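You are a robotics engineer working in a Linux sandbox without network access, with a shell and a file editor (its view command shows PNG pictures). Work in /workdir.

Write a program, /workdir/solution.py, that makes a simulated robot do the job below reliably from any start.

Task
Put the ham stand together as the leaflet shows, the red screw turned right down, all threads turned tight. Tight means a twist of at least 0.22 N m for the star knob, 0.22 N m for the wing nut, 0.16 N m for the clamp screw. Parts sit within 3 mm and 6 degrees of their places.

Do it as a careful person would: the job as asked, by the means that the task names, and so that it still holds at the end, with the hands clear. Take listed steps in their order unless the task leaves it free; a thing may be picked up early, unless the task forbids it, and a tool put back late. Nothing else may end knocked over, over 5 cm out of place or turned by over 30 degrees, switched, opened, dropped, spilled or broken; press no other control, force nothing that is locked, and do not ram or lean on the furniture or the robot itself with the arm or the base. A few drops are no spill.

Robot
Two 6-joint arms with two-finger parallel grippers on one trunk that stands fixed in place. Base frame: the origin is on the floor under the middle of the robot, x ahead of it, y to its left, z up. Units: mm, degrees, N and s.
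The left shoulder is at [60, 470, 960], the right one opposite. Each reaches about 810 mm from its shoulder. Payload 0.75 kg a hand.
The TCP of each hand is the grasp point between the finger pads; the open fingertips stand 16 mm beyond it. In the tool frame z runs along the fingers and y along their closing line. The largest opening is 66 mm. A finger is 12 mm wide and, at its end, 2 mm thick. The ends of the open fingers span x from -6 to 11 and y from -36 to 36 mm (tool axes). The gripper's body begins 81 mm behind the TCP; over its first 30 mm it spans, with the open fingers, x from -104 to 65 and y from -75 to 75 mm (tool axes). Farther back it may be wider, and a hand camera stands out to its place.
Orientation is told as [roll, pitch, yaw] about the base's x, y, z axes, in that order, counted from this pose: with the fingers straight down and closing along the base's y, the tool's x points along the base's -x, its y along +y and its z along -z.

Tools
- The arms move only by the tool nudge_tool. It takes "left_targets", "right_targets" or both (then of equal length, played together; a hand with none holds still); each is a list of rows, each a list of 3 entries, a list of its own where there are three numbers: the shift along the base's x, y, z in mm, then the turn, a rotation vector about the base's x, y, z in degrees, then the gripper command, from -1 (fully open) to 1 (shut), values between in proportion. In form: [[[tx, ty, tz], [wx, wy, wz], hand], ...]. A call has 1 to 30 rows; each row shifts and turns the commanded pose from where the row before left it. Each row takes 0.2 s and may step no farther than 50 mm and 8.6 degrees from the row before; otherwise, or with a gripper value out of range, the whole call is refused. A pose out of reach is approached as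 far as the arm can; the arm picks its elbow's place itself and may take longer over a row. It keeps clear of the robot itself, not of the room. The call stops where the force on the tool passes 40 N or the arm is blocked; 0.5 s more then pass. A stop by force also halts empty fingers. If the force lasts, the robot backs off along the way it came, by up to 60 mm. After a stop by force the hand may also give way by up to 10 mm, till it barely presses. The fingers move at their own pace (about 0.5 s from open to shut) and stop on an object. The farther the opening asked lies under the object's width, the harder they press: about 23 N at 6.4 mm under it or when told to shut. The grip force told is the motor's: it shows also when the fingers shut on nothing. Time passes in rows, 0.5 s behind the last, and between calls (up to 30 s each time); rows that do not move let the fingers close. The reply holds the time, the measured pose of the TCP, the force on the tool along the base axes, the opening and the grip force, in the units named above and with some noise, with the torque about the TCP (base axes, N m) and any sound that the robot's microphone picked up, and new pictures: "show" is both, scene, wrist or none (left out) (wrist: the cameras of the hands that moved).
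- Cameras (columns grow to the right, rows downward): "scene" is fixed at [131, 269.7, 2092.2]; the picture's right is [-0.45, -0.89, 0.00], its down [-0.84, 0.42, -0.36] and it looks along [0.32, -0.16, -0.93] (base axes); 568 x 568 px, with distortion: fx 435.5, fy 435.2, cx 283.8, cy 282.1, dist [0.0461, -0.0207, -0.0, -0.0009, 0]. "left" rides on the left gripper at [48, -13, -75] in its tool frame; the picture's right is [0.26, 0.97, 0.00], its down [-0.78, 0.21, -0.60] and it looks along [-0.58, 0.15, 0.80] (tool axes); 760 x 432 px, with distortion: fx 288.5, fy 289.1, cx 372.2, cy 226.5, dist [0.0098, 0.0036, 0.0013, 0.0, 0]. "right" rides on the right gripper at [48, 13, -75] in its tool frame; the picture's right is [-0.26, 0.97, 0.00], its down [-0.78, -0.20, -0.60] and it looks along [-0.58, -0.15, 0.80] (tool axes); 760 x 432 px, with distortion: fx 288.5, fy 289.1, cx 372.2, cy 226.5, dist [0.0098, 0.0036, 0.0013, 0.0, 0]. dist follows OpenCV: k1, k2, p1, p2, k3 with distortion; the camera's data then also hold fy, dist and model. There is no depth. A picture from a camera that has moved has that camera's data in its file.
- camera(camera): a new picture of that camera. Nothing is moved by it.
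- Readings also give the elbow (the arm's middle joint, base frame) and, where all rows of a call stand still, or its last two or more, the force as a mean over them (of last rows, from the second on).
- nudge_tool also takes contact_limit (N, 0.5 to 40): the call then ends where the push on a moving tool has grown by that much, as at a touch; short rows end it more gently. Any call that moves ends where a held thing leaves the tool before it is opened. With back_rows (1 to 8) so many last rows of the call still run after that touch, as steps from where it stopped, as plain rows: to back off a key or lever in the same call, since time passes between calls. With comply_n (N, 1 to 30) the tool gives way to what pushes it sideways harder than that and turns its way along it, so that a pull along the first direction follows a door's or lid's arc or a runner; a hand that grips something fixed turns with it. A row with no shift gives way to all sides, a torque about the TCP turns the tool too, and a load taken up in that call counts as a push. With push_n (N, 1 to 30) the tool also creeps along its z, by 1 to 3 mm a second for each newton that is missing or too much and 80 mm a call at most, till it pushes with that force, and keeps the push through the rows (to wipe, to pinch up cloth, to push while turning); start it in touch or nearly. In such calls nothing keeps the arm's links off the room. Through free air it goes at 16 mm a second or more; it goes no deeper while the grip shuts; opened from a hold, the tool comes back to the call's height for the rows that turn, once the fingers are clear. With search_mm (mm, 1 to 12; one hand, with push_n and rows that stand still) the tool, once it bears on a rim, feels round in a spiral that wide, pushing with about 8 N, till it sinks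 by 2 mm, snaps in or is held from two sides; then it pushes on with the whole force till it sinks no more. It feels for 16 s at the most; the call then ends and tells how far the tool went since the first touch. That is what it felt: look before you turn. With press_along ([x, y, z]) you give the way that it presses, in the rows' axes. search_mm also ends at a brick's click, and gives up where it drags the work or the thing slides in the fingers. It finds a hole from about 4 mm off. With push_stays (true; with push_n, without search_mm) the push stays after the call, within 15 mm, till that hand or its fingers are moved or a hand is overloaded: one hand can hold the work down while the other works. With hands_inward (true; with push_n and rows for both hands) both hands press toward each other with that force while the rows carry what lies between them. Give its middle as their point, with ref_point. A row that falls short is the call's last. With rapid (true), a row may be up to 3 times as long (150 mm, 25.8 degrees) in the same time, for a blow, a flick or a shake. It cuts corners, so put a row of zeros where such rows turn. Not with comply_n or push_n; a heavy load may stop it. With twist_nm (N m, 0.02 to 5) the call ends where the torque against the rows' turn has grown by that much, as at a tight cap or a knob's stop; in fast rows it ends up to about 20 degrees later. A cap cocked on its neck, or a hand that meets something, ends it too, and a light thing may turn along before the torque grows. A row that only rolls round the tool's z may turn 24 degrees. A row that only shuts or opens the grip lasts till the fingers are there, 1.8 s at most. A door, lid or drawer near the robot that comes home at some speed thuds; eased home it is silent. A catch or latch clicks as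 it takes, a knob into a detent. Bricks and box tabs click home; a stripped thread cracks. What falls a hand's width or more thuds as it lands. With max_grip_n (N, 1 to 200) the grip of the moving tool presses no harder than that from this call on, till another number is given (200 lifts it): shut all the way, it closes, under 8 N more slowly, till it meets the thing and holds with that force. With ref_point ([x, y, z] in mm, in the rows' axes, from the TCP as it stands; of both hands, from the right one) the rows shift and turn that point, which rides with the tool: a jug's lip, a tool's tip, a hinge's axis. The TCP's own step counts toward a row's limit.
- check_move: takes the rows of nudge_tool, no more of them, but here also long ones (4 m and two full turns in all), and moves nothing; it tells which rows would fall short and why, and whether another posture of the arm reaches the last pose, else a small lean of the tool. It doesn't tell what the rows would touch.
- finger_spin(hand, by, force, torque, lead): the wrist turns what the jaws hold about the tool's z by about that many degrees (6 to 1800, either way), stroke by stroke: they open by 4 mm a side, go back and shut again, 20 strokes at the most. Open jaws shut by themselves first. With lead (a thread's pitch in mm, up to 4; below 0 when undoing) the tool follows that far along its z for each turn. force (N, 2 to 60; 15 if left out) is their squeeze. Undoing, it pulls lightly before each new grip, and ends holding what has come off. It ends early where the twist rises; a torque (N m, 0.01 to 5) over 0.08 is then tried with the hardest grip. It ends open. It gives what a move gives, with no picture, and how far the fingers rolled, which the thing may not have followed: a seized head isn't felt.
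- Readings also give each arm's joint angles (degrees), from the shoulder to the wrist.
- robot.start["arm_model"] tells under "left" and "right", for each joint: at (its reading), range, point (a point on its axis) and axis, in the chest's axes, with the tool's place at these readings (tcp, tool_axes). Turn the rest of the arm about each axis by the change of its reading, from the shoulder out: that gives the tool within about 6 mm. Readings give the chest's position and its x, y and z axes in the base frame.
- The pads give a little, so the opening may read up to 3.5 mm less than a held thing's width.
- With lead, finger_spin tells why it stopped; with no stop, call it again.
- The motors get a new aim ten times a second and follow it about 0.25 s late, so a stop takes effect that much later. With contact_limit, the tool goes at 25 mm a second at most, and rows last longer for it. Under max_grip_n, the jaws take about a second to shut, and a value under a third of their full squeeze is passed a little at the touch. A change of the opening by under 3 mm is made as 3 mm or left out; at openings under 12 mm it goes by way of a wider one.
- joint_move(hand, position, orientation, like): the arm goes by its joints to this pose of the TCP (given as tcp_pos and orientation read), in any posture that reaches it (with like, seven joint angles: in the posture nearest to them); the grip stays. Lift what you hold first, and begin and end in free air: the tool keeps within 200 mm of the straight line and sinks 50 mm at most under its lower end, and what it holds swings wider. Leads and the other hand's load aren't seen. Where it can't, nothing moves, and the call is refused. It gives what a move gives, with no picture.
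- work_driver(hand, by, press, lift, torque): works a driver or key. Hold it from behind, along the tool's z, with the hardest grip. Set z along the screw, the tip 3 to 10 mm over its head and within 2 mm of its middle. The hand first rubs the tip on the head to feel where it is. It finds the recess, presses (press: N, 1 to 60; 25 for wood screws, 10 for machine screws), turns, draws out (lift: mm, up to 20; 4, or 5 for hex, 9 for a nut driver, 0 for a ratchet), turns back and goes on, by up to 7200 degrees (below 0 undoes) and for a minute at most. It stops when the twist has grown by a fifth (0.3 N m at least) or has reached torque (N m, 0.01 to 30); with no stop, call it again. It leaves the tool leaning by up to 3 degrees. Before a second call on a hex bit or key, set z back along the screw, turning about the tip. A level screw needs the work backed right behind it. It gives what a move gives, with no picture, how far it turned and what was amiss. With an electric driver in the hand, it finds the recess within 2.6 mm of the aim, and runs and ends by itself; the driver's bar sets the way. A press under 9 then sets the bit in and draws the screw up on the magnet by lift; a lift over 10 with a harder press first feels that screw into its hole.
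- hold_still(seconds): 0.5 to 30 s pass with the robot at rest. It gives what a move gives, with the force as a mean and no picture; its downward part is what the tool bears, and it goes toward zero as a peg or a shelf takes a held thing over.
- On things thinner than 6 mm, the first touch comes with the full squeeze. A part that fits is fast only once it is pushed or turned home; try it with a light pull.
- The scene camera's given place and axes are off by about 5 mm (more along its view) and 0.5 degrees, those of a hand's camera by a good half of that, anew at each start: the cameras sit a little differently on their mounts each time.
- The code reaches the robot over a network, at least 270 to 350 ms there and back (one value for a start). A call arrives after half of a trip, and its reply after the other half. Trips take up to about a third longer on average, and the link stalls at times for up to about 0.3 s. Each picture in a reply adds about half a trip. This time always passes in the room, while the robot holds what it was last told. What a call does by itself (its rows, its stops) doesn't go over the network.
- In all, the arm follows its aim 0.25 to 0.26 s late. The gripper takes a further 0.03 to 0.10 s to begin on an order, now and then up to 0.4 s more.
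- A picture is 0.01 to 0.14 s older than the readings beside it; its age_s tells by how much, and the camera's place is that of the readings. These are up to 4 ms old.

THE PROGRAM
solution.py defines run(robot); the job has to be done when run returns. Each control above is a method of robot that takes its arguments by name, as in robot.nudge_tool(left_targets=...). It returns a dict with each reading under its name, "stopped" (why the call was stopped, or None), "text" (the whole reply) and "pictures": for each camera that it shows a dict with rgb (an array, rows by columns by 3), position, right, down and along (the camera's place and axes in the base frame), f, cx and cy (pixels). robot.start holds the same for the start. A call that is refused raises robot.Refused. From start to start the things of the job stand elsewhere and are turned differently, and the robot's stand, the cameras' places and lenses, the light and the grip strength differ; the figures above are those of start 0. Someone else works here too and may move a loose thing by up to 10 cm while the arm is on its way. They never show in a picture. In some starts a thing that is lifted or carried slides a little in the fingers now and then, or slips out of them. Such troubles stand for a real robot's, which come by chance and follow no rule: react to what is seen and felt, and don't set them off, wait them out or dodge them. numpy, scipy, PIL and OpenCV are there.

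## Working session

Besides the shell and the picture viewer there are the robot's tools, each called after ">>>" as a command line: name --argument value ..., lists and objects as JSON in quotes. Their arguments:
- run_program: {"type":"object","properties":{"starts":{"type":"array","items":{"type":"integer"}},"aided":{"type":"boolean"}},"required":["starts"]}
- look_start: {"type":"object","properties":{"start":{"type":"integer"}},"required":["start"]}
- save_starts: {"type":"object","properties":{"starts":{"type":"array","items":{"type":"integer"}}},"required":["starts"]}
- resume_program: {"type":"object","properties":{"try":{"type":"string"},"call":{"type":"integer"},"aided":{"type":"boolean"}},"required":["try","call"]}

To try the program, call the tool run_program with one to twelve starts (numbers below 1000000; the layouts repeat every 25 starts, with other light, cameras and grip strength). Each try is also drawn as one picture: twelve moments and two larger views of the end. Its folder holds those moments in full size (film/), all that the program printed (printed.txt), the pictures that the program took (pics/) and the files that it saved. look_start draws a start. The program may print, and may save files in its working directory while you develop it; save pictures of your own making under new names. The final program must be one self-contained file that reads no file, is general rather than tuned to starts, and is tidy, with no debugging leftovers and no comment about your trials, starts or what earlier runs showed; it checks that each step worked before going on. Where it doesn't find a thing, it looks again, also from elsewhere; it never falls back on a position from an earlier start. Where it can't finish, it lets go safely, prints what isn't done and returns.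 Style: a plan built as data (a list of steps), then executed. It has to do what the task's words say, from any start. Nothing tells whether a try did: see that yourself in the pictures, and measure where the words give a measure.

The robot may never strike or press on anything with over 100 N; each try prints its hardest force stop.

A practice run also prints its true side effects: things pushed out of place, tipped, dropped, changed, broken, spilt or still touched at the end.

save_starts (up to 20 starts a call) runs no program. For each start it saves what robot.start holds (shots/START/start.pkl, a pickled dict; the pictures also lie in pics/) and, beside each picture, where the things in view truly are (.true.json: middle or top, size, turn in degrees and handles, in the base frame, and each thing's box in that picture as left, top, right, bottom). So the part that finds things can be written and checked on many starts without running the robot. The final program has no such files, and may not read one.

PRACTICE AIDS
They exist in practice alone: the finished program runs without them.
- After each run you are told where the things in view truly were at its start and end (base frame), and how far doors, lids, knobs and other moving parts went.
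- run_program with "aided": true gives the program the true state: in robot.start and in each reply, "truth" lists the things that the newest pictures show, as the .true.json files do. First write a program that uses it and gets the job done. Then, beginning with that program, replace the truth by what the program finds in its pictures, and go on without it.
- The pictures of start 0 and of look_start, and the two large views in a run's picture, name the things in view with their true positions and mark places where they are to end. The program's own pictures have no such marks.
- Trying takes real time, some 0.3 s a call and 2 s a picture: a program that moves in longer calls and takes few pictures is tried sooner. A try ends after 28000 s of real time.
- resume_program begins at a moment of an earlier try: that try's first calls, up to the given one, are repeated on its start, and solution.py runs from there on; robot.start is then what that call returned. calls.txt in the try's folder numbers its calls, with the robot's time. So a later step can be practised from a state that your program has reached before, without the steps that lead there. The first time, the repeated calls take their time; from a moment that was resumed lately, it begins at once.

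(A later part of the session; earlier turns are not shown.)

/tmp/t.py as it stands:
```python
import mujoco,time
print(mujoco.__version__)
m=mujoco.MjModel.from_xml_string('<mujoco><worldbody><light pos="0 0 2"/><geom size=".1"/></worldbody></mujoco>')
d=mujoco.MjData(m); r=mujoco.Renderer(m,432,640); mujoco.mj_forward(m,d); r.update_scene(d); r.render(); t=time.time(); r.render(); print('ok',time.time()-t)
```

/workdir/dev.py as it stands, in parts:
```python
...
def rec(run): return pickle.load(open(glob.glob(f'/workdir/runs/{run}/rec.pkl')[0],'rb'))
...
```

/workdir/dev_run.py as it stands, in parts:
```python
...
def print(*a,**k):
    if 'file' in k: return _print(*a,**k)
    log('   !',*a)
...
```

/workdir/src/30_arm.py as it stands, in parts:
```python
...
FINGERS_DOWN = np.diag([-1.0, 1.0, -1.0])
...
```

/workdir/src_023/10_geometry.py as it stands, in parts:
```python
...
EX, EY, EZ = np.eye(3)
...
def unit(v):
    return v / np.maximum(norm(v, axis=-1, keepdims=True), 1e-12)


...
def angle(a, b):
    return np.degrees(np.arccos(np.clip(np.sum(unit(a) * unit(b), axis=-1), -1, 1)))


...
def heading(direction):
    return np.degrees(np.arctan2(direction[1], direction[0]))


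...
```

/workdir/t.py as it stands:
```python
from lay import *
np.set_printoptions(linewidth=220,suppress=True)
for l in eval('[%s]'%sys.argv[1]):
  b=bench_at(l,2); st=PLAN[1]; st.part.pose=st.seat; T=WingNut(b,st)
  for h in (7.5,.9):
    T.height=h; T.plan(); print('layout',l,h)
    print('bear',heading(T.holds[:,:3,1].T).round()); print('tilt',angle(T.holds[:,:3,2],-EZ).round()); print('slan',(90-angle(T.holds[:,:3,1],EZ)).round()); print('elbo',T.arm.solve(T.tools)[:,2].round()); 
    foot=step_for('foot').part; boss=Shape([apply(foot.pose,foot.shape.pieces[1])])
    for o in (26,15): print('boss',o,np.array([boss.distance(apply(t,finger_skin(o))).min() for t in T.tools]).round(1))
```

```bash
cd /workdir; cut -c1-220 runs/024_start107/log.txt | grep -v "^ *look" | sed -n 1,200p
```

```text
[90 218] spot 23 views; odd [('screw', array([ -43., -408.,   20.]), ''), ('nut', array([ 146., -430.,    9.]), 'truth-208.6+108.8+7.4 tilt 90/84')] missing []
[91 220] CHECKPOINT next [0] cpu 35 mem 336
[91 220] STEP 0 cradle foot on the studs
[96 237]   board [-0.7 -0.3  0.2]  yaw 0.01
[98 241]   locate v43 True moved 1.0 0.99/0.94 truth-0.2+0.8+0.5 tilt 0/0
[101 249]   locate v44 True moved 1.1 0.84/0.95 truth+0.5+0.5-0.2 tilt 0/0
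[106 261]   locate v46 False moved 0.0 0.57/0.67 truth-208.6+108.8+7.4 tilt 90/84
[120 290] spot 4 views; odd [('nut', array([ 145., -430.,    9.]), 'truth-208.3+109.1+7.2 tilt 90/86')] missing []
[120 290]    ! cradle foot on the studs: a nut beside it seems to have been moved
[122 294]   locate v54 True moved 0.8 0.88/0.94 truth+0.5+0.3+0.1 tilt 0/1
[125 299]   locate v55 True moved 0.6 0.87/0.95 truth+0.6+0.3+0.0 tilt 0/0
[125 299]   pick right at [  -3. -310.   29.] cost 0.4 pinch 0 tilt 45 hold (-2.5 0.0 26.0|0 135 0)
[133 310]   hold v56 open 23.5/24.0 shift(tool) [-0.3 -0.2  0.3] [-0.  0. -0.] 0.82/0.92 truth+0.7+1.2-0.4 tilt 1/1
[135 316]   hold v57 open 23.5/24.0 shift(tool) [1.3 0.4 0.8] [-0.  0.  1.] 0.87/0.70 truth+0.5+0.6+0.0 tilt 1/0
[135 316]   board [-0.7 -0.2  0.3]  yaw -0.01
[145 329]   enter True calls 10 tilt 45 off (0.5 0.5 -5.4|0 0 0) F [0.1 1.9 1. ]
[149 335]   hold v58 open 23.5/24.0 shift(tool) [-0.8 -0.2 -0.5] [ 0. -0. -0.] 0.85/0.85 truth+0.6+0.7+0.1 tilt 1/0
[149 335]   lower True fall 0.00 z 72 67 66
[149 335]   let go at (0.4 -144.7 34.9|-0 -0 0) F [-1.4  0.3  0.3]
[157 348]   board [-0.3 -0.1  0.1]  yaw -0.09
[157 348]   confirm v60 True 0.93/0.93 (0.9 -0.0 -0.2|-1 0 0) truth+1.6+0.1-0.1 tilt 0/0
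[158 349] CHECKPOINT next [1] cpu 45 mem 359
[158 349] STEP 1 far wing nut
[162 356]   board [-0.1 -0.3  0.2]  yaw -0.06
[164 365]   locate v63 True moved 8.3 0.79/0.86 truth+0.2+0.7-0.1 tilt 90/89
[167 371]   locate v64 True moved 1.3 0.80/0.82 truth+0.4+0.2-0.4 tilt 90/88
[167 371]   pick right at [ -60. -321.   16.] cost 15.6 pinch 1 tilt 13 hold (-4.1 17.1 5.0|-30 110 -110)
[174 380]   hold v65 open 9.5/10.0 shift(tool) [ 0.3 -0.   0.1] [-0. -1. -0.] 0.81/0.85 truth+0.6+0.8-0.1 tilt 90/88
[176 386]   hold v66 open 9.5/10.0 shift(tool) [0.2 0.2 0.2] [ 0. -0.  0.] 0.72/0.75 truth+1.1+0.2-0.5 tilt 34/32
[176 386]   put down (-73.8 -270.0 13.2|17 29 58) fall 0.00 cost 13.5
[178 390]   let go at (-74.3 -270.4 12.2|17 29 58) F [-0.5 -0.2  4.8]
[184 400]   locate v67 True moved 3.9 0.58/0.77 truth-0.2+0.8+0.1 tilt 0/0
[187 407]   locate v68 True moved 1.5 0.64/0.78 truth+0.4+1.2-0.3 tilt 0/4
[189 410]   locate v69 True moved 0.6 0.68/0.78 truth+0.1+1.4-0.0 tilt 0/4
[192 422]   locate v70 True moved 0.9 0.66/0.78 truth+0.1+1.3-0.1 tilt 0/0
[192 422]   pick right at [ -78. -270.   18.] cost 13.7 pinch 0 tilt 0 hold (2.5 0.0 19.0|0 180 0)
[208 441]   hold v71 open 14.8/16.0 shift(tool) [-0.1 -0.1 -0.1] [-0. -1.  0.] 0.79/0.82 truth+0.5+0.5+0.1 tilt 0/1
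[210 446]   hold v72 open 14.8/16.0 shift(tool) [0.4 0.1 0.2] [ 0.  0. -0.] 0.67/0.66 truth+0.3+0.8+0.1 tilt 1/0
[210 446]   put down (-75.0 -270.0 8.0|0 0 160) fall 0.00 cost 11.6
[212 451]   let go at (-74.9 -269.6 7.8|-0 -0 160) F [2.1 0.7 9. ]
[218 458]   locate v73 True moved 1.2 0.86/0.79 truth+1.0+0.7-0.1 tilt 0/3
[221 463]   locate v74 True moved 4.2 0.53/0.73 truth-0.1+0.5+0.4 tilt 0/0
[221 463]   pick right at [ -77. -267.   18.] cost 4.3 pinch 0 tilt 37 hold (9.6 0.0 14.9|-0 -143 -0)
[240 485]   hold v75 open 14.8/16.0 shift(tool) [-0.4 -0.2 -0.2] [ 0.  0. -0.] 0.73/0.79 truth+1.0-0.1+0.8 tilt 2/1
[242 489]   hold v76 open 14.8/16.0 shift(tool) [0.1 0.1 0.1] [-0.  0.  0.] 0.66/0.77 truth+0.7+0.3+0.8 tilt 1/0
[242 489]   board [-0.2 -0.7  0.1]  yaw -0.03
[248 498]   enter True calls 6 tilt 37 off (-0.3 -0.3 -5.5|-0 -0 -0) F [-1.1  2.1  8.1]
[250 499]   hold v77 open 14.8/16.0 shift(tool) [0.2 0.1 0.2] [ 0.  0. -1.] 0.72/0.87 truth-0.3+0.3+0.3 tilt 0/0
[250 499]   lower True fall 0.00 z 69
[250 499]   let go at (44.4 -145.3 47.9|0 -0 -165) F [-0.8  1.5  7.1]
[258 516]   board [-0.1 -0.3  0.1]  yaw -0.11
[258 516]   confirm v79 True 0.72/0.82 (-0.2 -0.5 0.3|-1 -1 -164) truth+0.4+0.4-0.8 tilt 0/0
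[259 518] CHECKPOINT next [1] cpu 59 mem 359
[259 518]   turning right tilt [45. 45. 38. 36. 37.] slant [-18.   0.  10.  10.  17.] elbow [28. 46. 49. 53. 47.] span 127.50 h 7.8 to 1.0
[272 538]   rush 8 to 67 True open 14.10 M 0.05 F [-3.8 -1.2  2.7] [1.  1.7 1. ] [ 2.4 -1.2  3.1]  
[277 548]    ! far wing nut: the stand has slid
[288 567]    ! board checked from afar (6.3 2.7 -0.2|0 -0 1)
[288 567]   board [ 0.1 -0.4 -0.3]  yaw -0.01
[288 567]   confirm v85 True 0.64/0.83 (-0.7 -0.0 0.8|0 1 -41) truth-8.1-2.5-0.8 tilt 0/0
[289 569] CHECKPOINT next [1] cpu 62 mem 359
[289 569]   turning right tilt [45. 45. 36. 36. 37.] slant [-18.   0.  10.  10.  13.] elbow [37. 51. 51. 57. 47.] span 127.50 h 8.3 to 1.0
[302 594]   rush 0 to 122 False open 15.50 M -0.00 F [1.4 1.  4.8] [ 0.2 -0.   2.6] [0. 1. 1.] stopped ht hand): the torq
[304 596]   lean 0 122 to 125 M 2 83 open 15.50 15.80 F [-3.6 -5.4  4.1] [0.1 0.9 1. ]
[306 600]   thread v86 z 7.9->7.8 yaw -167->-177 0.62/0.69 truth-7.1-2.5-0.3 tilt 0/0
[326 624]   lean 10 -0 to 40 M 11 19 23 6 22 16 15 23 24 32 40 45 open 15.30 15.50 F [-2.6 -2.5  1.6] [-0.   0.6  1.1]
[335 636]   board [-0.  -0.1  0.1]  yaw 0.08
[335 636]   confirm v88 True 0.64/0.82 (-0.3 -0.2 -0.5|1 1 152) truth-8.2-2.9+0.3 tilt 0/0
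[336 638] CHECKPOINT next [1] cpu 64 mem 359
[336 638]   turning right tilt [45. 48. 36. 36. 37.] slant [-18.   0.  10.  10.  13.] elbow [37. 55. 51. 57. 47.] span 127.50 h 7.0 to 1.0
[343 651]   rush 14 to 21 True open 16.00 M 0.40 F [ 0.8 -1.3 -0.8] [1.3 0.5 1.4] [1.3 0.1 1.4]  
[344 653]   lean 14 21 to 21 M 31 open 16.00 16.00 F [ 1.2 -2.9 -0.1] [1.2 0.1 1.4]
[346 659]   thread v89 z 6.9->7.0 yaw 131->143 0.78/0.80 truth-8.2-2.9+0.3 tilt 0/0
[351 670]   rush 15 to 14 True open 16.00 M 0.49 F [-0.8 -2.6  1.3] [0.4 0.9 1.8] [-0.3  0.8  1.6]  
[352 671]   lean 15 14 to 14 M 45 open 16.00 16.00 F [-2.3 -3.7  1.9] [-0.2  0.8  1.6]
[354 677]   thread v90 z 6.9->7.1 yaw 129->149 0.71/0.82 truth-8.2-1.9+0.2 tilt 0/0
[364 694]   lean 14 -0 to 14 M 2 25 29 35 43 open 15.30 15.50 F [-2.9 -2.7  1.7] [-0.1  0.7  0.7]
[373 712]   board [-0.   0.6 -0.3]  yaw -0.04
[373 712]   confirm v92 True 0.70/0.83 (-0.3 0.0 -0.3|1 1 169) truth-7.9-2.6+0.2 tilt 0/0
[374 714] CHECKPOINT next [1] cpu 66 mem 359
[374 714]   turning right tilt [45. 43. 36. 36. 37.] slant [-18.   0.  10.  10.  13.] elbow [37. 49. 51. 57. 47.] span 127.50 h 7.2 to 1.0
[381 725]   rush 12 to 36 True open 16.00 M 0.40 F [-1.6 -2.6  1.9] [2.1 0.6 1.4] [ 2.1 -0.5  1.5]  
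[382 726]   lean 12 36 to 37 M 36 open 16.00 16.00 F [-1.7 -3.3  0.8] [ 2.2 -0.5  1.5]
[384 732]   thread v93 z 7.1->7.2 yaw 132->141 0.77/0.80 truth-7.9-2.6+0.3 tilt 0/0
[404 755]   lean 0 0 to 36 M -11 4 5 8 -5 2 3 9 14 31 45 open 16.10 14.10 F [-13.   -7.8  12.4] [-0.9 -2.4 -1.7]
[413 770]   board [ 0.1  0.8 -0.3]  yaw 0.05
[413 770]   confirm v95 True 0.54/0.75 (-0.2 0.3 -0.5|1 1 -87) truth-7.3-2.9+0.4 tilt 0/0
[414 772] CHECKPOINT next [1] cpu 68 mem 359
[414 772]   turning right tilt [45. 45. 36. 35. 37.] slant [-18.   0.  10.   5.  13.] elbow [37. 51. 50. 53. 47.] span 127.50 h 7.0 to 1.0
[422 793]   rush 0 to 122 False open 15.80 M -0.00 F [2.2 2.1 4.5] [-0.5  0.1  2.7] [0.8 0.6 0.5] stopped ht hand): the torq
[425 796]   lean 0 122 to 125 M 5 25 117 open 15.80 16.00 F [-4.3 -6.5  4.5] [0.8 0.3 0.4]
[427 799]   thread v96 z 6.6->6.6 yaw 148->148 0.32/0.61 truth-7.3-2.9-0.2 tilt 0/0
[430 803]    ! far wing nut: it is not to be seen on its thread
[435 810]   board [ 0.4  0.6 -0.1]  yaw 0.10
[435 810]   confirm v98 True 0.62/0.82 (0.0 -0.2 -0.8|1 -0 -34) truth-7.6-2.7-0.4 tilt 0/0
[436 812] CHECKPOINT next [1] cpu 70 mem 359
[436 812]   turning right tilt [45. 48. 38. 35. 38.] slant [-18.   0.  10.   5.  15.] elbow [36. 55. 53. 53. 49.] span 127.50 h 6.7 to 1.0
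[443 827]   rush 15 to 2 False open 15.50 M -0.07 F [1.9 3.5 3.3] [2.5 1.1 1.4] [ 3.1 -0.1  1.3] stopped t hand): the torqu
[446 830]   lean 15 2 to 6 M 0 24 45 open 15.50 16.00 F [-1.4 -0.7  1.3] [ 2.3 -0.3  0.9]
[448 837]   thread v99 z 6.6->6.6 yaw -40->-27 0.78/0.82 truth-7.6-2.7-0.4 tilt 0/0
[455 850]   lean 14 -0 to 10 M 14 39 39 53 open 14.80 15.50 F [-4.  -3.4  0.8] [1.1 0.1 0.9]
[464 862]   board [-0.1  0.8  0.1]  yaw 0.13
[464 862]   confirm v101 True 0.60/0.82 (-0.3 -0.1 -1.0|-1 1 -21) truth-7.2-2.9-0.3 tilt 0/0
[465 864] CHECKPOINT next [1] cpu 72 mem 359
[465 864]   turning right tilt [45. 45. 38. 35. 37.] slant [-18.   0.  10.   5.  13.] elbow [37. 51. 53. 53. 47.] span 127.50 h 6.5 to 1.0
[472 878]   rush 13 to 29 False open 15.80 M 0.18 F [2.1 2.  2.1] [0.4 0.4 1.2] [ 1.7 -0.3  2.1] stopped t hand): the torqu
[473 880]   lean 13 29 to 29 M 9 open 15.80 15.80 F [3.3 1.6 1.9] [ 1.8 -0.3  2.1]
[475 886]   thread v102 z 6.4->6.5 yaw -50->-33 0.75/0.81 truth-7.2-2.9-0.3 tilt 0/0
[479 896]   rush 15 to 14 True open 16.00 M 0.44 F [-1.8 -3.7  0.7] [1.8 1.5 1.4] [ 2.7 -0.5  1.1]  
[480 897]   lean 15 14 to 14 M 35 open 16.00 16.00 F [-2.4 -4.   0.8] [ 2.7 -0.5  1.1]
[482 904]   thread v103 z 6.4->6.4 yaw -47->-36 0.75/0.79 truth-7.2-2.9-0.2 tilt 0/0
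[490 918]   lean 15 -0 to 14 M 18 27 30 28 60 open 15.50 16.00 F [-0.7 -3.3  2.1] [1.2 0.2 1.2]
[499 937]   board [ 0.   1.  -0.1]  yaw 0.07
[499 937]   confirm v105 True 0.68/0.84 (-0.8 0.0 -1.0|1 2 -39) truth-7.2-3.1-0.2 tilt 0/0
[500 939] CHECKPOINT next [1] cpu 74 mem 359
[500 939]   turning right tilt [45. 45. 36. 35. 37.] slant [-18.   0.  10.   5.  13.] elbow [37. 51. 50. 53. 47.] span 127.50 h 6.5 to 1.0
[509 953]   rush 15 to 14 False open 16.00 M 0.21 F [1.7 2.7 2.7] [0.4 0.8 2.3] [-0.   0.   1.8] stopped t hand): the torqu
[510 954]   lean 15 14 to 14 M 12 open 16.00 16.00 F [3.4 2.3 2. ] [-0.   0.   1.8]
[512 961]   thread v106 z 6.5->6.5 yaw -53->-36 0.76/0.81 truth-8.2-3.1-0.1 tilt 0/0
[516 972]   rush 15 to 14 False open 16.00 M 0.16 F [2.3 2.9 1.6] [0.4 1.4 1.6] [0.6 0.3 1.2] stopped t hand): the torqu
[517 973]   lean 15 14 to 14 M 19 open 16.00 16.00 F [3.5 3.5 2.8] [0.6 0.3 1.3]
[519 980]   thread v107 z 6.5->6.5 yaw -50->-37 0.70/0.81 truth-8.2-3.1-0.1 tilt 0/0
[524 991]   rush 15 to 14 True open 16.00 M 0.24 F [-4.6 -4.6  1.9] [1.1 1.3 2.1] [ 1.  -0.3  1.2]  
[526 998]   thread v108 z 6.4->6.5 yaw -50->-31 0.72/0.80 truth-8.2-3.1-0.1 tilt 0/0
[535 1014]   rush 14 to 16 False open 15.70 M 0.02 F [2.  3.  4.4] [-0.3 -0.3  1.6] [-1.   0.5  1.6] stopped t hand): the torqu
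[538 1017]   lean 14 16 to 20 M 5 42 83 open 15.70 16.00 F [-5.8 -6.   4. ] [-0.9  0.4  1.6]
[540 1023]   thread v109 z 6.4->6.5 yaw -52->-35 0.77/0.82 truth-8.2-3.1-0.1 tilt 0/0
[550 1040]   lean 15 -0 to 14 M 18 24 21 30 49 open 15.50 16.00 F [-2.6 -4.3  2.4] [-0.2  0.4  1.5]
[559 1058]   board [-0.4  1.1 -0.3]  yaw -0.05
[559 1058]   confirm v111 True 0.68/0.83 (-0.5 0.2 -0.9|1 2 -28) truth-7.5-3.1-0.1 tilt 0/0
[560 1060] CHECKPOINT next [1] cpu 77 mem 359
[560 1060]   turning right tilt [45. 40. 36. 36. 35.] slant [-18.   0.  10.  10.  15.] elbow [37. 44. 51. 57. 46.] span 127.50 h 6.6 to 1.0
[568 1073]   rush 14 to 22 True open 16.20 M 0.40 F [-0.5 -0.9  3.1] [1.7 0.8 1.4] [ 1.6 -0.1  1.7]  
[569 1074]   lean 14 22 to 22 M 33 open 16.20 16.20 F [-0.6 -1.6  4.1] [ 1.7 -0.1  1.8]
[571 1081]   thread v112 z 6.5->6.6 yaw -50->-28 0.76/0.81 truth-7.5-3.1-0.1 tilt 0/0
[583 1099]   lean 14 0 to 21 M 6 16 30 40 41 40 41 open 15.30 16.40 F [-1.8 -3.   1.6] [1.  0.2 1.7]
[592 1117]   board [-0.7  0.9 -0.5]  yaw -0.02
[592 1117]   confirm v114 True 0.67/0.84 (-0.6 -0.1 -0.4|1 1 152) truth-7.2-2.9-0.3 tilt 0/0
[593 1119] CHECKPOINT next [1] cpu 78 mem 359
[593 1119]   turning right tilt [45. 40. 36. 36. 33.] slant [-18.   0.  10.  10.  15.] elbow [38. 44. 51. 57. 44.] span 127.50 h 7.1 to 1.0
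[600 1132]   rush 14 to 22 True open 16.40 M 0.38 F [-5.9 -3.6  2.9] [1.2 0.6 2.3] [0.9 0.4 1.8]  
[601 1132]   lean 14 22 to 22 M 24 open 16.40 16.40 F [-6.3 -4.1  2.3] [1.  0.4 1.8]
[603 1139]   thread v115 z 7.0->7.1 yaw 130->151 0.79/0.82 truth-7.2-2.9-0.4 tilt 0/0
[607 1150]   rush 14 to 21 True open 16.40 M 0.40 F [-4.1 -2.6  3.2] [2.5 0.6 1.9] [2.1 0.2 1.6]  
[608 1152]   lean 14 21 to 22 M 38 open 16.40 16.40 F [-2.8 -2.2  2.3] [2.1 0.2 1.6]
[610 1158]   thread v116 z 7.1->7.2 yaw 130->152 0.73/0.85 truth-7.2-1.9-0.4 tilt 0/0
[622 1176]   lean 14 -1 to 21 M 8 22 30 31 29 37 48 open 15.30 16.20 F [-4.7 -2.4  4. ] [-1.2  1.2  1.4]
[631 1195]   board [-0.8  1.3  0.1]  yaw -0.09
[631 1195]   confirm v118 True 0.74/0.84 (-0.5 -0.4 -0.9|1 2 159) truth-6.9-3.3-0.6 tilt 0/0
[632 1197] CHECKPOINT next [1] cpu 80 mem 359
[632 1197]   turning right tilt [47. 42. 36. 36. 31.] slant [-8.  8. 10.  7. 18.] elbow [31. 46. 54. 52. 40.] span 127.50 h 6.6 to 1.0
[640 1210]   rush 12 to 17 False open 16.00 M -0.07 F [2.6 4.1 5.3] [1.3 0.5 0.8] [1.4 0.2 1.3] stopped t hand): the torqu
[642 1212]   lean 12 17 to 17 M 1 48 open 15.80 16.00 F [-4.2 -3.6  2.4] [1.1 0.  1.3]
[644 1214]   thread v119 z 6.6->7.2 yaw 142->156 0.44/0.65 truth-6.9-2.3-1.2 tilt 0/0
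[652 1224]   lean 12 -0 to 10 M 15 36 42 49 open 14.70 15.30 F [-5.4 -5.1  1.6] [-0.3  0.2  0.6]
[661 1237]   board [-1.   1.3 -0. ]  yaw 0.03
[661 1237]   confirm v121 True 0.63/0.82 (-0.4 -0.4 -0.9|1 3 158) truth-7.1-3.3-0.3 tilt 0/0
[662 1239] CHECKPOINT next [1] cpu 82 mem 359
[662 1239]   turning right tilt [48. 40. 38. 36. 33.] slant [-18.   0.  10.   7.  15.] elbow [38. 44. 54. 55. 44.] span 127.50 h 6.6 to 1.0
[668 1252]   rush 13 to 19 False open 15.80 M -0.05 F [3.  2.2 1.6] [1.8 2.1 1.1] [ 2.8 -0.2  1.2] stopped t hand): the torqu
[670 1254]   lean 13 19 to 21 M 5 48 open 15.80 16.00 F [ 0.2 -2.1  0.8] [ 2.6 -0.4  1.2]
[672 1260]   thread v122 z 6.5->6.6 yaw 137->152 0.74/0.83 truth-7.1-3.3-0.3 tilt 0/0
[681 1275]   lean 14 -0 to 14 M 14 31 37 39 46 open 15.00 16.00 F [-2.5 -1.3  4.1] [0.8 0.1 1.2]
[690 1293]   board [-0.8  1.3 -0.2]  yaw -0.05
[690 1293]   confirm v124 True 0.70/0.84 (-0.6 -0.1 -1.0|2 1 151) truth-8.0-3.3-0.2 tilt 0/0
[691 1295] CHECKPOINT next [1] cpu 84 mem 359
[691 1295]   turning right tilt [48. 40. 38. 36. 33.] slant [-18.   0.  10.   7.  17.] elbow [38. 44. 54. 55. 45.] span 127.50 h 6.5 to 1.0
[698 1307]   rush 14 to 8 False open 15.80 M -0.05 F [2.6 3.5 5.8] [3.1 0.1 1.1] [2.6 0.3 0.9] stopped t hand): the torqu
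[700 1309]   lean 14 8 to 9 M 6 44 open 15.80 16.00 F [-2.4 -1.9  1. ] [2.3 0.1 0.9]
[702 1311]   thread v125 z 6.5->7.2 yaw 142->156 0.40/0.67 truth-8.0-3.3-0.8 tilt 0/0
[710 1322]   lean 13 -0 to 10 M 10 34 37 44 open 14.70 15.40 F [-2.1 -2.3  0.4] [0.9 0.  1. ]
[719 1335]   board [-1.3  1.4  0.1]  yaw 0.04
[719 1335]   confirm v127 True 0.68/0.84 (-0.2 -0.3 -0.9|0 3 164) truth-7.8-2.4-0.4 tilt 0/0
[720 1337] CHECKPOINT next [1] cpu 86 mem 359
[720 1337]   turning right tilt [47. 42. 36. 36. 31.] slant [-8.  8. 10. 10. 18.] elbow [31. 46. 54. 55. 40.] span 127.50 h 6.6 to 1.0
[733 1358]   rush 11 to 45 True open 16.70 M 0.22 F [-5.1 -6.   1.5] [1.  0.5 1.2] [1.2 0.1 1.3]  
[735 1363]   thread v128 z 6.4->6.4 yaw 119->132 0.75/0.79 truth-7.8-2.4-0.2 tilt 0/0
[738 1368]   blocked 0 [ 6.8 -8.1  1.9]
[740 1370]   thread v129 z 6.4->6.4 yaw 132->132 0.05/0.05 truth-7.8-2.4-0.2 tilt 0/0
[743 1374]    ! far wing nut: it is not to be seen on its thread
[748 1382]   board [-1.   1.8  0.1]  yaw 0.06
[748 1382]   confirm v131 True 0.57/0.74 (0.6 -0.6 -1.4|-2 -1 103) truth-7.2-2.9+0.0 tilt 0/0
[749 1384] CHECKPOINT next [1] cpu 88 mem 359
[749 1384]   turning right tilt [48. 40. 38. 36. 33.] slant [-18.   0.  10.   7.  15.] elbow [38. 44. 54. 54. 44.] span 127.50 h 6.1 to 1.0
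[762 1406]   rush 0 to 13 False open 0.00 M -0.05 F [3.9 1.6 0.9] [ 12.9 -13.4   1.8] [ 14.2 -19.1  -4.3] stopped t hand): the held 
[794 1439]   lean 0 13 to 129 M 5 7 8 10 5 -1 3 3 10 16 5 8 7 13 8 10 7 8 7 -1 1 1 -0 0 7 8 11 10 13 17 15 13 open 0.00 0.00 F [ -8.2 -13.2   0.9] [ 15.  -24.9  -7. ]
[796 1442]   thread v132 z 5.7->5.7 yaw -26->-26 0.26/0.57 truth-6.2+2.1+0.5 tilt 0/0
[799 1446]    ! far wing nut: it is not to be seen on its thread
[803 1454] FAILED GiveUp('DEV time cap')  ['run', 'do', 'confirm', 'looks_at', 'look_at', 'look', 'f']
[805 1462] CHECKPOINT next [2] cpu 89 mem 359
[805 1462] STEP 2 near wing nut
[815 1482]    ! board checked from afar (-0.6 -6.6 -0.0|0 -0 -0)
[815 1482]   board [-0.1 -0.2 -0.2]  yaw -0.02
[817 1489]   locate v139 True moved 10.7 0.78/0.83 truth-117.8+292.1+49.2 tilt 0/86
[820 1496]   locate v140 True moved 1.2 0.78/0.83 truth-117.7+292.1+48.8 tilt 0/85
[825 1506]   locate v142 True moved 3.9 0.78/0.88 truth-9.0+4.4-0.1 tilt 0/0
[825 1506]    ! near wing nut: a cradle beside it seems to have been moved
[827 1511]   locate v143 True moved 5.1 0.74/0.77 truth-115.2+291.3+46.7 tilt 0/86
[830 1517]   locate v144 True moved 4.4 0.73/0.80 truth-118.1+291.8+48.7 tilt 0/86
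[833 1526]   locate v145 True moved 1.2 0.74/0.80 truth-118.2+291.8+49.0 tilt 0/85
[840 1542]   locate v148 True moved 1.6 0.61/0.74 truth-117.9+291.8+48.7 tilt 0/90
```

```bash
cd /workdir; ls runs/024_start100 | grep -v "^v[0-9]" | head -30; for r in 024_start100 024_start118 024_start110 024_start122 024_start107 023_start22 023_start10 023_start18 023_start20; do echo == $r; grep -E "STEP [123] |let go.*-14[3-7]|confirm.*True" runs/$r/log.txt | cut -c1-110 | awk '/STEP/{if(last)print last; print; last=""; n=0; next} /let go/{print; next} {last=$0} END{print last}' | grep -A12 "STEP 1" | head -8; done
```

```text
calls.txt
ck_1160.0.pkl
ck_176.9.pkl
ck_257.0.pkl
ck_377.7.pkl
ck_737.6.pkl
ck_842.4.pkl
film
film.png
log.txt
pics
printed.txt
rec.pkl
solution.py
== 024_start100
[119 257] STEP 1 far wing nut
[181 362]   let go at (43.0 -145.1 48.3|-0 -0 -180) F [0.6 1.1 7. ]
[365 736]   confirm v68 True 0.71/0.85 (0.3 0.0 -6.7|-0 0 -23) truth-157.4-208.4-43.1 tilt 89/0
[366 738] STEP 2 near wing nut
[420 828]   let go at (-44.9 -145.8 47.9|1 -0 -180) F [-2.7 -2.6  0.8]
[560 1158]   confirm v97 True 0.56/0.72 (0.3 0.7 -7.6|1 -1 -39) truth+0.4-0.0+0.5 tilt 0/0
== 024_start118
[216 520] STEP 1 far wing nut
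[270 630]   let go at (43.5 -144.6 48.1|1 -1 179) F [0.4 0.1 8.5]
[395 955]   confirm v117 True 0.68/0.85 (-0.1 0.3 -7.3|-0 1 155) truth+1.2+0.4+0.1 tilt 0/0
[396 957] STEP 2 near wing nut
[451 1067]   let go at (-43.5 -145.2 48.2|-0 0 165) F [-1.6  0.8  6.2]
[569 1401]   confirm v146 True 0.61/0.72 (0.5 -0.1 -7.2|-1 1 115) truth+89.2-0.2-0.0 tilt 0/0
== 024_start110
[131 306] STEP 1 far wing nut
[202 430]   let go at (43.7 -147.0 48.2|2 3 -169) F [6.5 6.8 4.7]
[543 1110]   confirm v108 True 0.70/0.88 (-0.0 -0.1 -6.4|-0 -1 -1) truth-169.7-173.7-44.3 tilt 90/0
[544 1112] STEP 2 near wing nut
[601 1218]   let go at (-42.1 -144.5 46.9|2 -1 -170) F [-0.1  0.5  4.8]
[783 1580]   confirm v138 True 0.84/0.83 (0.3 0.0 -7.3|-0 0 145) truth-3.4-1.5-0.3 tilt 0/0
== 024_start122
[118 260] STEP 1 far wing nut
[206 435]   let go at (43.6 -145.1 48.5|-0 -0 180) F [-0.1  1.4  8.5]
[691 1337]   confirm v108 True 0.68/0.83 (-0.3 -0.5 -1.1|2 3 140) truth-148.6-77.7-41.7 tilt 90/0
[715 1383] STEP 2 near wing nut
[773 1480]   let go at (-43.5 -144.0 49.6|-0 -1 -105) F [-0.6 -2.   7.7]
[916 1814]   confirm v137 True 0.71/0.85 (0.2 0.1 -7.2|-1 0 28) truth+1.1+1.1-0.6 tilt 0/0
== 024_start107
[158 349] STEP 1 far wing nut
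[250 499]   let go at (44.4 -145.3 47.9|0 -0 -165) F [-0.8  1.5  7.1]
[748 1382]   confirm v131 True 0.57/0.74 (0.6 -0.6 -1.4|-2 -1 103) truth-7.2-2.9+0.0 tilt 0/0
[805 1462] STEP 2 near wing nut
[925 1708]   let go at (-44.0 -146.1 47.5|-1 -1 -169) F [-2.9 -1.4  3.6]
[1069 2071]   confirm v189 True 0.74/0.87 (0.0 0.1 -7.0|-0 -0 -21) truth+82.3+5.1+5.7 tilt 0/0
== 023_start22
[128 288] STEP 1 far wing nut
[217 471]   let go at (45.0 -147.5 54.9|1 -1 177) F [-6.2 -4.6 -0.3]
[315 643]   let go at (43.3 -144.9 48.7|-2 -1 178) F [-6.5 -5.2 -1.3]
[322 656]   confirm v82 True 0.81/0.87 (0.0 0.0 8.0|-0 2 178) truth-149.0-77.0-42.9 tilt 90/0
[473 1033] STEP 2 near wing nut
[524 1130]   let go at (-44.0 -144.3 47.7|-1 -0 154) F [-5.3 -5.2  0.2]
[631 1418]   confirm v105 True 0.60/0.74 (0.4 1.0 0.2|-3 -0 159) truth+7.1+3.5+0.0 tilt 0/0
[632 1421] STEP 3 cradle in its foot
== 023_start10
[133 330] STEP 1 far wing nut
[186 436]   let go at (45.7 -146.3 51.7|-2 -0 150) F [-3.5 -5.1  2.4]
[347 788]   confirm v83 True 0.67/0.85 (0.2 -0.7 10.3|-1 2 -163) truth-170.0-174.0-53.1 tilt 90/0
[473 1116] STEP 2 near wing nut
[529 1240]   let go at (-43.4 -143.3 48.0|1 0 -114) F [3.8 5.1 1.8]
[619 1519]   confirm v112 True 0.58/0.76 (-0.4 0.3 1.2|-1 -0 -128) truth-3.8-26.4-0.8 tilt 0/0
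[620 1521] STEP 3 cradle in its foot
[683 1638]   let go at (1.4 -144.0 40.4|-1 -2 179) F [-3.   0.3  3.5]
== 023_start18
[150 381] STEP 1 far wing nut
[245 559]   let go at (42.5 -145.6 47.6|-1 -1 139) F [-1.9 -2.9 -1.3]
[335 829]   confirm v87 True 0.59/0.78 (0.1 -0.2 -0.7|-1 0 -46) truth+1.0+0.1+0.7 tilt 0/0
[336 831] STEP 2 near wing nut
[370 908] STEP 3 cradle in its foot
[403 989]   let go at (-0.9 -144.9 40.5|-0 -0 0) F [ 0.3 -1.4  6.3]
[470 1138]   confirm v124 True 0.88/0.96 (0.6 -0.6 -1.0|2 -0 1) truth+0.2-0.1-0.1 tilt 0/0
== 023_start20
[138 309] STEP 1 far wing nut
[195 418]   let go at (43.7 -145.1 48.6|0 -1 -123) F [4.2 3.  0.9]
[298 706]   confirm v72 True 0.59/0.79 (-0.0 0.1 0.6|-0 1 -135) truth-0.3+0.5+0.0 tilt 0/0
[299 708] STEP 2 near wing nut
[407 948]   let go at (-44.7 -145.6 48.1|-1 2 61) F [-5.9 -6.7 -0.7]
[492 1204]   confirm v117 True 0.54/0.68 (0.1 0.4 0.3|0 -0 144) truth+0.9+0.4+0.1 tilt 0/0
[493 1206] STEP 3 cradle in its foot
[517 1251]   let go at (1.8 -145.1 41.2|0 -2 0) F [-2.3 -1.3  3.2]
```

```bash
cd /workdir; OPENBLAS_NUM_THREADS=1 timeout 500 python t.py 7,22,10,0
```

```text
layout 7 7.5
bear [-172.  180.  172.  165.  158.  150.  142.  135.  128.  120.  112.  105.   98.   90.   83.   75.   68.   60.]
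tilt [43. 44. 44. 40. 39. 39. 41. 39. 38. 36. 36. 36. 36. 37. 36. 35. 33. 31.]
slan [-13. -10.  -5.   0.   5.   8.  10.  10.  10.  10.  10.  10.  10.  12.  15.  18.  22.  23.]
elbo [30. 38. 41. 37. 36. 41. 51. 53. 53. 52. 54. 53. 52. 51. 49. 46. 43. 39.]
boss 26 [3.9 3.4 3.2 2.  1.2 1.5 1.9 2.  2.5 3.4 3.5 4.9 5.5 6.3 4.2 2.9 2.3 1.3]
boss 15 [7.8 6.6 6.6 5.4 3.9 4.5 4.  3.7 3.9 4.6 5.4 5.5 5.8 6.3 4.4 4.3 3.9 2. ]
layout 7 0.9
bear [-142. -150. -158. -165. -172.  180.  172.  165.  158.  150.  142.  135.  128.  120.  112.  105.   98.   90.   83.   75.   68.   60.   52.   45.   38.]
tilt [36. 37. 38. 40. 42. 44. 44. 40. 39. 39. 41. 39. 38. 36. 36. 35. 33. 32. 30. 29. 28. 29. 30. 30. 31.]
slan [-30. -28. -25. -20. -15. -10.  -5.   0.   5.   8.  10.  10.  10.  10.  10.  12.  15.  20.  23.  25.  27.  28.  30.  30.  30.]
elbo [29. 34. 33. 31. 34. 38. 41. 37. 36. 41. 51. 53. 53. 52. 54. 51. 48. 44. 41. 36. 33. 33. 36. 36. 38.]
boss 26 [4.4 2.5 2.3 2.8 3.4 3.4 3.2 2.  1.2 1.5 1.9 2.  2.5 3.4 3.5 5.6 8.2 9.4 8.1 7.4 6.8 6.3 4.7 3.7 2.4]
boss 15 [4.7 4.4 4.7 6.2 7.3 6.6 6.6 5.4 3.9 4.5 4.  3.7 3.9 4.6 5.4 6.  7.7 9.1 8.7 8.3 8.1 7.  6.1 4.6 2.2]
layout 22 7.5
bear [-165. -172.  180.  172.  165.  158.  150.  142.  135.  128.  120.  112.  105.   98.   90.   83.   75.   68.]
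tilt [42. 41. 40. 40. 39. 37. 35. 33. 29. 27. 25. 25. 27. 29. 30. 31. 30. 30.]
slan [-13. -10.  -5.   0.   5.   8.  10.  10.   8.   7.   5.   5.   5.   5.   5.   7.  10.  13.]
elbo [48. 52. 52. 54. 53. 54. 53. 56. 54. 53. 51. 51. 53. 54. 54. 52. 50. 49.]
boss 26 [5.  4.8 4.9 4.1 2.8 2.1 4.1 4.  4.2 4.2 3.9 5.6 6.8 7.4 8.5 6.3 4.7 3.3]
boss 15 [8.9 8.8 8.2 7.5 6.8 5.2 6.3 5.6 5.5 5.7 6.6 7.7 7.1 6.6 7.4 7.  5.8 2.9]
layout 22 0.9
bear [-128. -135. -142. -150. -158. -165. -172.  180.  172.  165.  158.  150.  142.  135.  128.  120.  112.  105.   98.   90.   83.   75.   68.   60.   53.]
tilt [26. 25. 26. 28. 31. 33. 36. 39. 40. 39. 37. 35. 33. 29. 27. 25. 25. 27. 29. 30. 31. 30. 28. 26. 25.]
slan [-25. -23. -22. -20. -18. -15. -10.  -5.   0.   5.   8.  10.  10.   8.   7.   5.   5.   5.   5.   5.   7.  10.  13.  17.  18.]
elbo [45. 43. 42. 43. 45. 47. 48. 51. 54. 53. 54. 53. 56. 54. 53. 51. 51. 53. 54. 54. 52. 50. 48. 46. 44.]
boss 26 [5.2 3.6 2.1 2.6 3.2 3.8 4.5 4.9 4.1 2.8 2.1 4.1 4.  4.2 4.2 3.9 5.6 6.8 7.4 8.5 6.3 4.7 3.8 2.9 1.2]
boss 15 [5.1 4.6 5.5 5.6 6.6 7.5 8.3 8.2 7.5 6.8 5.2 6.3 5.6 5.5 5.7 6.6 7.7 7.1 6.6 7.4 7.  5.8 3.3 2.  2.3]
layout 10 7.5
bear [-150. -158. -165. -172.  180.  172.  165.  158.  150.  142.  135.  128.  120.  112.  105.   98.   90.   83.   75.   68.   60.]
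tilt [37. 36. 36. 35. 35. 33. 30. 27. 25. 25. 25. 25. 25. 25. 25. 25. 26. 26. 26. 24. 22.]
slan [-13. -10.  -7.  -3.   0.   3.   5.   5.   5.   5.   5.   5.   5.   5.   5.   5.   7.   8.  12.  13.  15.]
elbo [46. 49. 51. 53. 55. 55. 54. 53. 53. 56. 58. 59. 59. 58. 56. 54. 53. 52. 52. 48. 46.]
boss 26 [ 7.3  6.7  6.7  6.7  6.4  5.1  3.5  3.2  3.7  3.7  3.7  3.7  3.9  5.6  7.3  8.5 10.   7.8  6.1  5.2  4.1]
boss 15 [10.8 10.3 10.7 10.6 10.   8.8  6.1  7.1  6.6  5.9  5.7  5.9  6.6  7.7  7.7  7.7  9.3  8.5  7.   4.3  3.4]
layout 10 0.9
bear [-120. -128. -135. -142. -150. -158. -165. -172.  180.  172.  165.  158.  150.  142.  135.  128.  120.  112.  105.   98.   90.   83.   75.   68.   60.]
tilt [20. 21. 22. 24. 26. 28. 30. 30. 30. 30. 29. 27. 25. 25. 25. 25. 25. 25. 25. 25. 26. 26. 26. 24. 22.]
slan [-20. -20. -20. -18. -17. -13. -10.  -5.   0.   3.   5.   5.   5.   5.   5.   5.   5.   5.   5.   5.   7.   8.  12.  13.  15.]
elbo [47. 47. 48. 48. 49. 50. 52. 51. 49. 51. 51. 53. 53. 56. 58. 59. 59. 58. 56. 54. 53. 52. 52. 48. 46.]
boss 26 [ 5.5  4.1  3.7  3.3  3.8  5.   5.2  6.1  6.4  5.   3.7  3.2  3.7  3.7  3.7  3.7  3.9  5.6  7.3  8.5 10.   7.8  6.1  5.2  4.1]
boss 15 [ 6.3  5.5  5.8  6.3  6.5  8.2  8.8  9.7 10.   8.4  6.6  7.1  6.6  5.9  5.7  5.9  6.6  7.7  7.7  7.7  9.3  8.5  7.   4.3  3.4]
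layout 0 7.5
bear [-172.  180.  172.  165.  158.  150.  142.  135.  128.  120.  112.  105.   98.   90.   83.   75.   68.   60.   52.   45.   38.   30.   23.   15.    8.    0.]
tilt [35. 35. 33. 30. 27. 25. 24. 22. 21. 21. 21. 21. 21. 21. 21. 19. 18. 17. 16. 15. 16. 18. 20. 23. 25. 26.]
slan [-3.  0.  3.  5.  5.  5.  5.  5.  5.  5.  5.  5.  5.  5.  5.  7. 10. 13. 15. 15. 15. 15. 13. 12.  8.  7.]
elbo [49. 52. 52. 52. 53. 55. 55. 55. 54. 55. 56. 56. 55. 54. 52. 49. 48. 48. 47. 45. 44. 46. 47. 50. 50. 54.]
boss 26 [ 6.7  6.4  5.1  3.5  3.2  3.7  4.1  4.5  4.9  5.1  6.9  9.  10.3 10.8  9.9  8.5  7.2  5.7  3.9  3.2  2.6  2.6  3.5  4.1  4.7  4.3]
boss 15 [10.6 10.   8.8  6.1  7.1  6.6  6.2  6.4  7.1  7.8  9.   9.2  9.4 11.3  9.   6.8  5.3  5.4  5.7  6.4  6.8  6.8  7.3  7.9  8.8  7.6]
layout 0 0.9
bear [-172.  180.  172.  165.  158.  150.  142.  135.  128.  120.  112.  105.   98.   90.   83.   75.   68.   60.   52.   45.   38.   30.   23.   15.    8.    0.]
tilt [35. 35. 33. 30. 27. 25. 24. 22. 21. 21. 21. 21. 21. 21. 21. 19. 18. 17. 16. 15. 16. 18. 20. 23. 25. 26.]
slan [-3.  0.  3.  5.  5.  5.  5.  5.  5.  5.  5.  5.  5.  5.  5.  7. 10. 13. 15. 15. 15. 15. 13. 12.  8.  7.]
elbo [49. 52. 52. 52. 53. 55. 55. 55. 54. 55. 56. 56. 55. 54. 52. 49. 48. 48. 47. 45. 44. 46. 47. 50. 50. 54.]
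boss 26 [ 6.7  6.4  5.1  3.5  3.2  3.7  4.1  4.5  4.9  5.1  6.9  9.  10.3 10.8  9.9  8.5  7.2  5.7  3.9  3.2  2.6  2.6  3.5  4.1  4.7  4.3]
boss 15 [10.6 10.   8.8  6.1  7.1  6.6  6.2  6.4  7.1  7.8  9.   9.2  9.4 11.3  9.   6.8  5.3  5.4  5.7  6.4  6.8  6.8  7.3  7.9  8.8  7.6]
```

```bash
cd /workdir; cat > tq.py <<'E'
from dev import *
np.set_printoptions(linewidth=200,suppress=True,precision=2)
R=rec(sys.argv[1]); side=sys.argv[2]
for rg in sys.argv[3:]:
    a,b=map(int,rg.split('-')); print('--')
    for n,name,k,r in R['log']:
        if a<=n<=b and name=='nudge_tool':
            Rm=Rotation.from_euler('xyz',r[side+'_orientation'],degrees=True).as_matrix()@FINGERS_DOWN; M=np.array(r[side+'_wrist_torque']); y=Rm[:,1]; yh=unit(y*(1,1,0)); xh=np.cross(yh,EZ)
            print(n,'b %.0f tilt %.0f sl %.0f'%(heading(y),angle(Rm[:,2],-EZ),90-angle(y,EZ)),'tw %.2f'%(-M@Rm[:,2]),'Mz %.2f Mx %.2f My %.2f'%(M[2],M@xh,M@yh),'F',np.array(r[side+'_ft_force']),'o',r[side+'_opening'],np.array(r[side+'_tcp_pos']).round(1),(r['stopped'] or '')[22:45])
E
python tq.py 024_start107 right 301-304 314-326 359-364 393-404 421-425 576-583
```

```text
--
301 b -165 tilt 45 sl -23 tw 0.02 Mz 0.00 Mx -0.06 My -0.06 F [-6.4 -1.7  2.3] o 25.6 [ 607.3 -103.5  963.9] 
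302 b 76 tilt 41 sl 15 tw 0.00 Mz -0.11 Mx -0.16 My 0.05 F [1.4 1.  4.8] o 15.5 [598.1 -89.2 968. ] ht hand): the torque gr
303 b 77 tilt 41 sl 15 tw 0.03 Mz -0.12 Mx -0.22 My 0.09 F [3.4 3.8 4.1] o 15.5 [598.  -89.3 968.1] 
304 b 73 tilt 41 sl 15 tw 0.80 Mz 0.95 Mx -0.24 My 0.31 F [-3.6 -5.4  4.1] o 15.8 [598.3 -89.1 968. ] 
--
314 b 122 tilt 39 sl 8 tw 0.07 Mz 0.01 Mx -0.12 My 0.11 F [2.5 0.3 9. ] o 25.6 [604.  -97.6 966.9] 
315 b 122 tilt 39 sl 8 tw 0.16 Mz -0.05 Mx -0.30 My -0.07 F [-0.3 -1.5  5.3] o 15.3 [603.1 -96.9 966.4] 
316 b 119 tilt 39 sl 8 tw 0.13 Mz 0.05 Mx -0.18 My 0.20 F [ 0.5  0.2 10. ] o 15.3 [602.9 -96.1 966.7] 
317 b 115 tilt 39 sl 8 tw 0.18 Mz 0.10 Mx -0.20 My 0.21 F [1.4 0.2 8.6] o 15.3 [602.4 -95.5 966.7] 
318 b 112 tilt 39 sl 8 tw 0.10 Mz 0.05 Mx -0.08 My -0.14 F [-0.8 -0.8  6.9] o 15.3 [601.9 -94.9 967.2] 
319 b 108 tilt 39 sl 9 tw 0.27 Mz 0.10 Mx -0.27 My -0.22 F [-3.5 -2.9  1.1] o 15.3 [601.3 -94.2 967. ] 
320 b 105 tilt 39 sl 9 tw 0.17 Mz 0.10 Mx -0.13 My -0.04 F [-2.6 -2.7  2.1] o 15.3 [600.8 -93.4 967.1] 
321 b 101 tilt 39 sl 9 tw 0.18 Mz 0.10 Mx -0.13 My -0.19 F [-1.9 -2.8  0.8] o 15.3 [600.3 -92.6 967.3] 
322 b 97 tilt 39 sl 9 tw 0.23 Mz 0.08 Mx -0.28 My 0.02 F [-1.7 -2.6  1.3] o 15.3 [600.  -92.  967.3] 
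323 b 94 tilt 40 sl 10 tw 0.25 Mz 0.13 Mx -0.23 My -0.09 F [-3.3 -3.7  1.9] o 15.3 [599.9 -91.4 966.9] 
324 b 90 tilt 40 sl 10 tw 0.32 Mz 0.14 Mx -0.35 My 0.07 F [-2.8 -3.   2. ] o 15.3 [599.8 -90.9 966.7] 
325 b 87 tilt 40 sl 11 tw 0.40 Mz 0.14 Mx -0.50 My 0.11 F [-1.6 -2.5  1.3] o 15.4 [599.8 -90.6 966.9] 
326 b 84 tilt 40 sl 12 tw 0.46 Mz 0.17 Mx -0.51 My -0.09 F [-2.6 -2.5  1.6] o 15.5 [599.7 -90.3 966.8] 
--
359 b 93 tilt 39 sl 9 tw 0.02 Mz -0.10 Mx -0.18 My 0.07 F [-1.4  1.   9.3] o 26.2 [600.7 -90.7 967.4] 
360 b 94 tilt 39 sl 9 tw 0.02 Mz -0.10 Mx -0.17 My 0.07 F [-0.9  2.   8.5] o 15.3 [600.6 -90.8 967.3] 
361 b 91 tilt 40 sl 10 tw 0.26 Mz 0.12 Mx -0.24 My -0.16 F [-2.7 -2.   1.4] o 15.3 [600.1 -90.3 967.2] 
362 b 87 tilt 40 sl 11 tw 0.29 Mz 0.12 Mx -0.33 My 0.08 F [-3.7 -1.7  1.8] o 15.4 [600.  -89.9 967.1] 
363 b 83 tilt 40 sl 12 tw 0.35 Mz 0.14 Mx -0.39 My -0.02 F [-3.4 -1.9  2.2] o 15.4 [599.8 -89.7 966.8] 
364 b 80 tilt 40 sl 13 tw 0.44 Mz 0.15 Mx -0.54 My 0.09 F [-2.9 -2.7  1.7] o 15.5 [599.7 -89.4 966.6] 
--
393 b -165 tilt 45 sl -22 tw -0.16 Mz -0.12 Mx 0.09 My -0.03 F [-5.1 -1.2 10.3] o 25.3 [ 608.7 -104.1  963.3] 
394 b -166 tilt 46 sl -22 tw -0.13 Mz 0.06 Mx 0.26 My 0.02 F [ 2.9  1.5 14.4] o 16.1 [ 609.1 -104.4  962.2] 
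395 b -168 tilt 46 sl -20 tw 0.03 Mz 0.15 Mx 0.07 My -0.09 F [ 3.1 -0.2  9.1] o 16.0 [ 608.6 -104.6  962.2] 
396 b -172 tilt 46 sl -19 tw 0.04 Mz 0.12 Mx 0.07 My 0.02 F [3.2 0.9 8.4] o 15.5 [ 608.1 -105.1  961.9] 
397 b -176 tilt 46 sl -16 tw 0.08 Mz 0.14 Mx 0.02 My -0.05 F [3.4 0.9 7.9] o 15.3 [ 607.7 -105.4  961.5] 
398 b -180 tilt 46 sl -14 tw -0.06 Mz 0.14 Mx 0.23 My 0.02 F [ 1.9 -0.3  8.2] o 14.8 [ 607.  -105.9  961. ] 
399 b 177 tilt 46 sl -11 tw 0.01 Mz 0.18 Mx 0.15 My -0.07 F [ 1.6 -0.6  7.7] o 14.4 [ 606.8 -106.1  960.7] 
400 b 173 tilt 46 sl -8 tw 0.02 Mz 0.20 Mx 0.17 My -0.04 F [-0.1 -2.4  9.3] o 14.0 [ 606.5 -105.9  960.3] 
401 b 170 tilt 45 sl -6 tw 0.08 Mz 0.21 Mx 0.09 My -0.07 F [-3.3 -2.8  9.1] o 13.9 [ 606.2 -105.7  960.2] 
402 b 166 tilt 44 sl -3 tw 0.13 Mz 0.22 Mx 0.03 My -0.01 F [-2.2 -3.6  9.2] o 13.9 [ 606.1 -105.6  960.5] 
403 b 163 tilt 44 sl -1 tw 0.30 Mz 0.26 Mx -0.17 My -0.03 F [-1.8 -2.8  9.4] o 14.0 [ 605.9 -105.2  960.8] 
404 b 159 tilt 43 sl 2 tw 0.45 Mz 0.26 Mx -0.37 My -0.12 F [-13.   -7.8  12.4] o 14.1 [ 605.8 -104.8  961. ] 
--
421 b -165 tilt 45 sl -22 tw -0.09 Mz -0.01 Mx 0.12 My -0.02 F [7.8 4.4 4.7] o 25.8 [ 606.9 -102.   964.1] 
422 b 77 tilt 41 sl 14 tw 0.00 Mz -0.12 Mx -0.17 My 0.07 F [2.2 2.1 4.5] o 15.8 [599.  -88.2 967.6] ht hand): the torque gr
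423 b 77 tilt 41 sl 14 tw 0.05 Mz -0.07 Mx -0.19 My 0.08 F [1.9 2.4 3.8] o 15.8 [599.  -88.3 967.6] 
424 b 76 tilt 40 sl 14 tw 0.26 Mz 0.10 Mx -0.25 My -0.17 F [-5.  -3.8  2.6] o 15.8 [599.1 -88.4 967.5] 
425 b 73 tilt 40 sl 14 tw 1.13 Mz 1.29 Mx -0.44 My 0.65 F [-4.3 -6.5  4.5] o 16.0 [599.4 -88.2 967.5] 
--
576 b 93 tilt 39 sl 10 tw 0.02 Mz -0.02 Mx -0.07 My 0.06 F [4.6 2.7 4.5] o 26.3 [600.7 -89.9 968. ] 
577 b 93 tilt 39 sl 9 tw 0.08 Mz -0.08 Mx -0.22 My -0.02 F [5.6 2.9 1.8] o 15.3 [600.4 -89.9 967.9] 
578 b 90 tilt 39 sl 10 tw 0.17 Mz 0.04 Mx -0.19 My -0.19 F [-4.8 -3.1  3.6] o 15.4 [600.6 -89.7 967.4] 
579 b 87 tilt 39 sl 11 tw 0.32 Mz 0.11 Mx -0.35 My -0.11 F [-6.1 -4.9  2.8] o 15.5 [600.8 -89.5 967.3] 
580 b 83 tilt 38 sl 13 tw 0.42 Mz 0.09 Mx -0.57 My -0.05 F [ 0.8 -0.1  1.5] o 15.7 [600.8 -89.5 967.1] 
581 b 80 tilt 38 sl 15 tw 0.43 Mz 0.12 Mx -0.53 My -0.12 F [-1.9 -3.1  1.6] o 16.0 [600.7 -89.5 967.2] 
582 b 76 tilt 38 sl 17 tw 0.42 Mz 0.12 Mx -0.45 My -0.29 F [-1.6 -3.   2. ] o 16.2 [600.8 -89.7 967.3] 
583 b 73 tilt 38 sl 19 tw 0.43 Mz 0.12 Mx -0.54 My -0.13 F [-1.8 -3.   1.6] o 16.4 [600.8 -89.9 967.5] 
```

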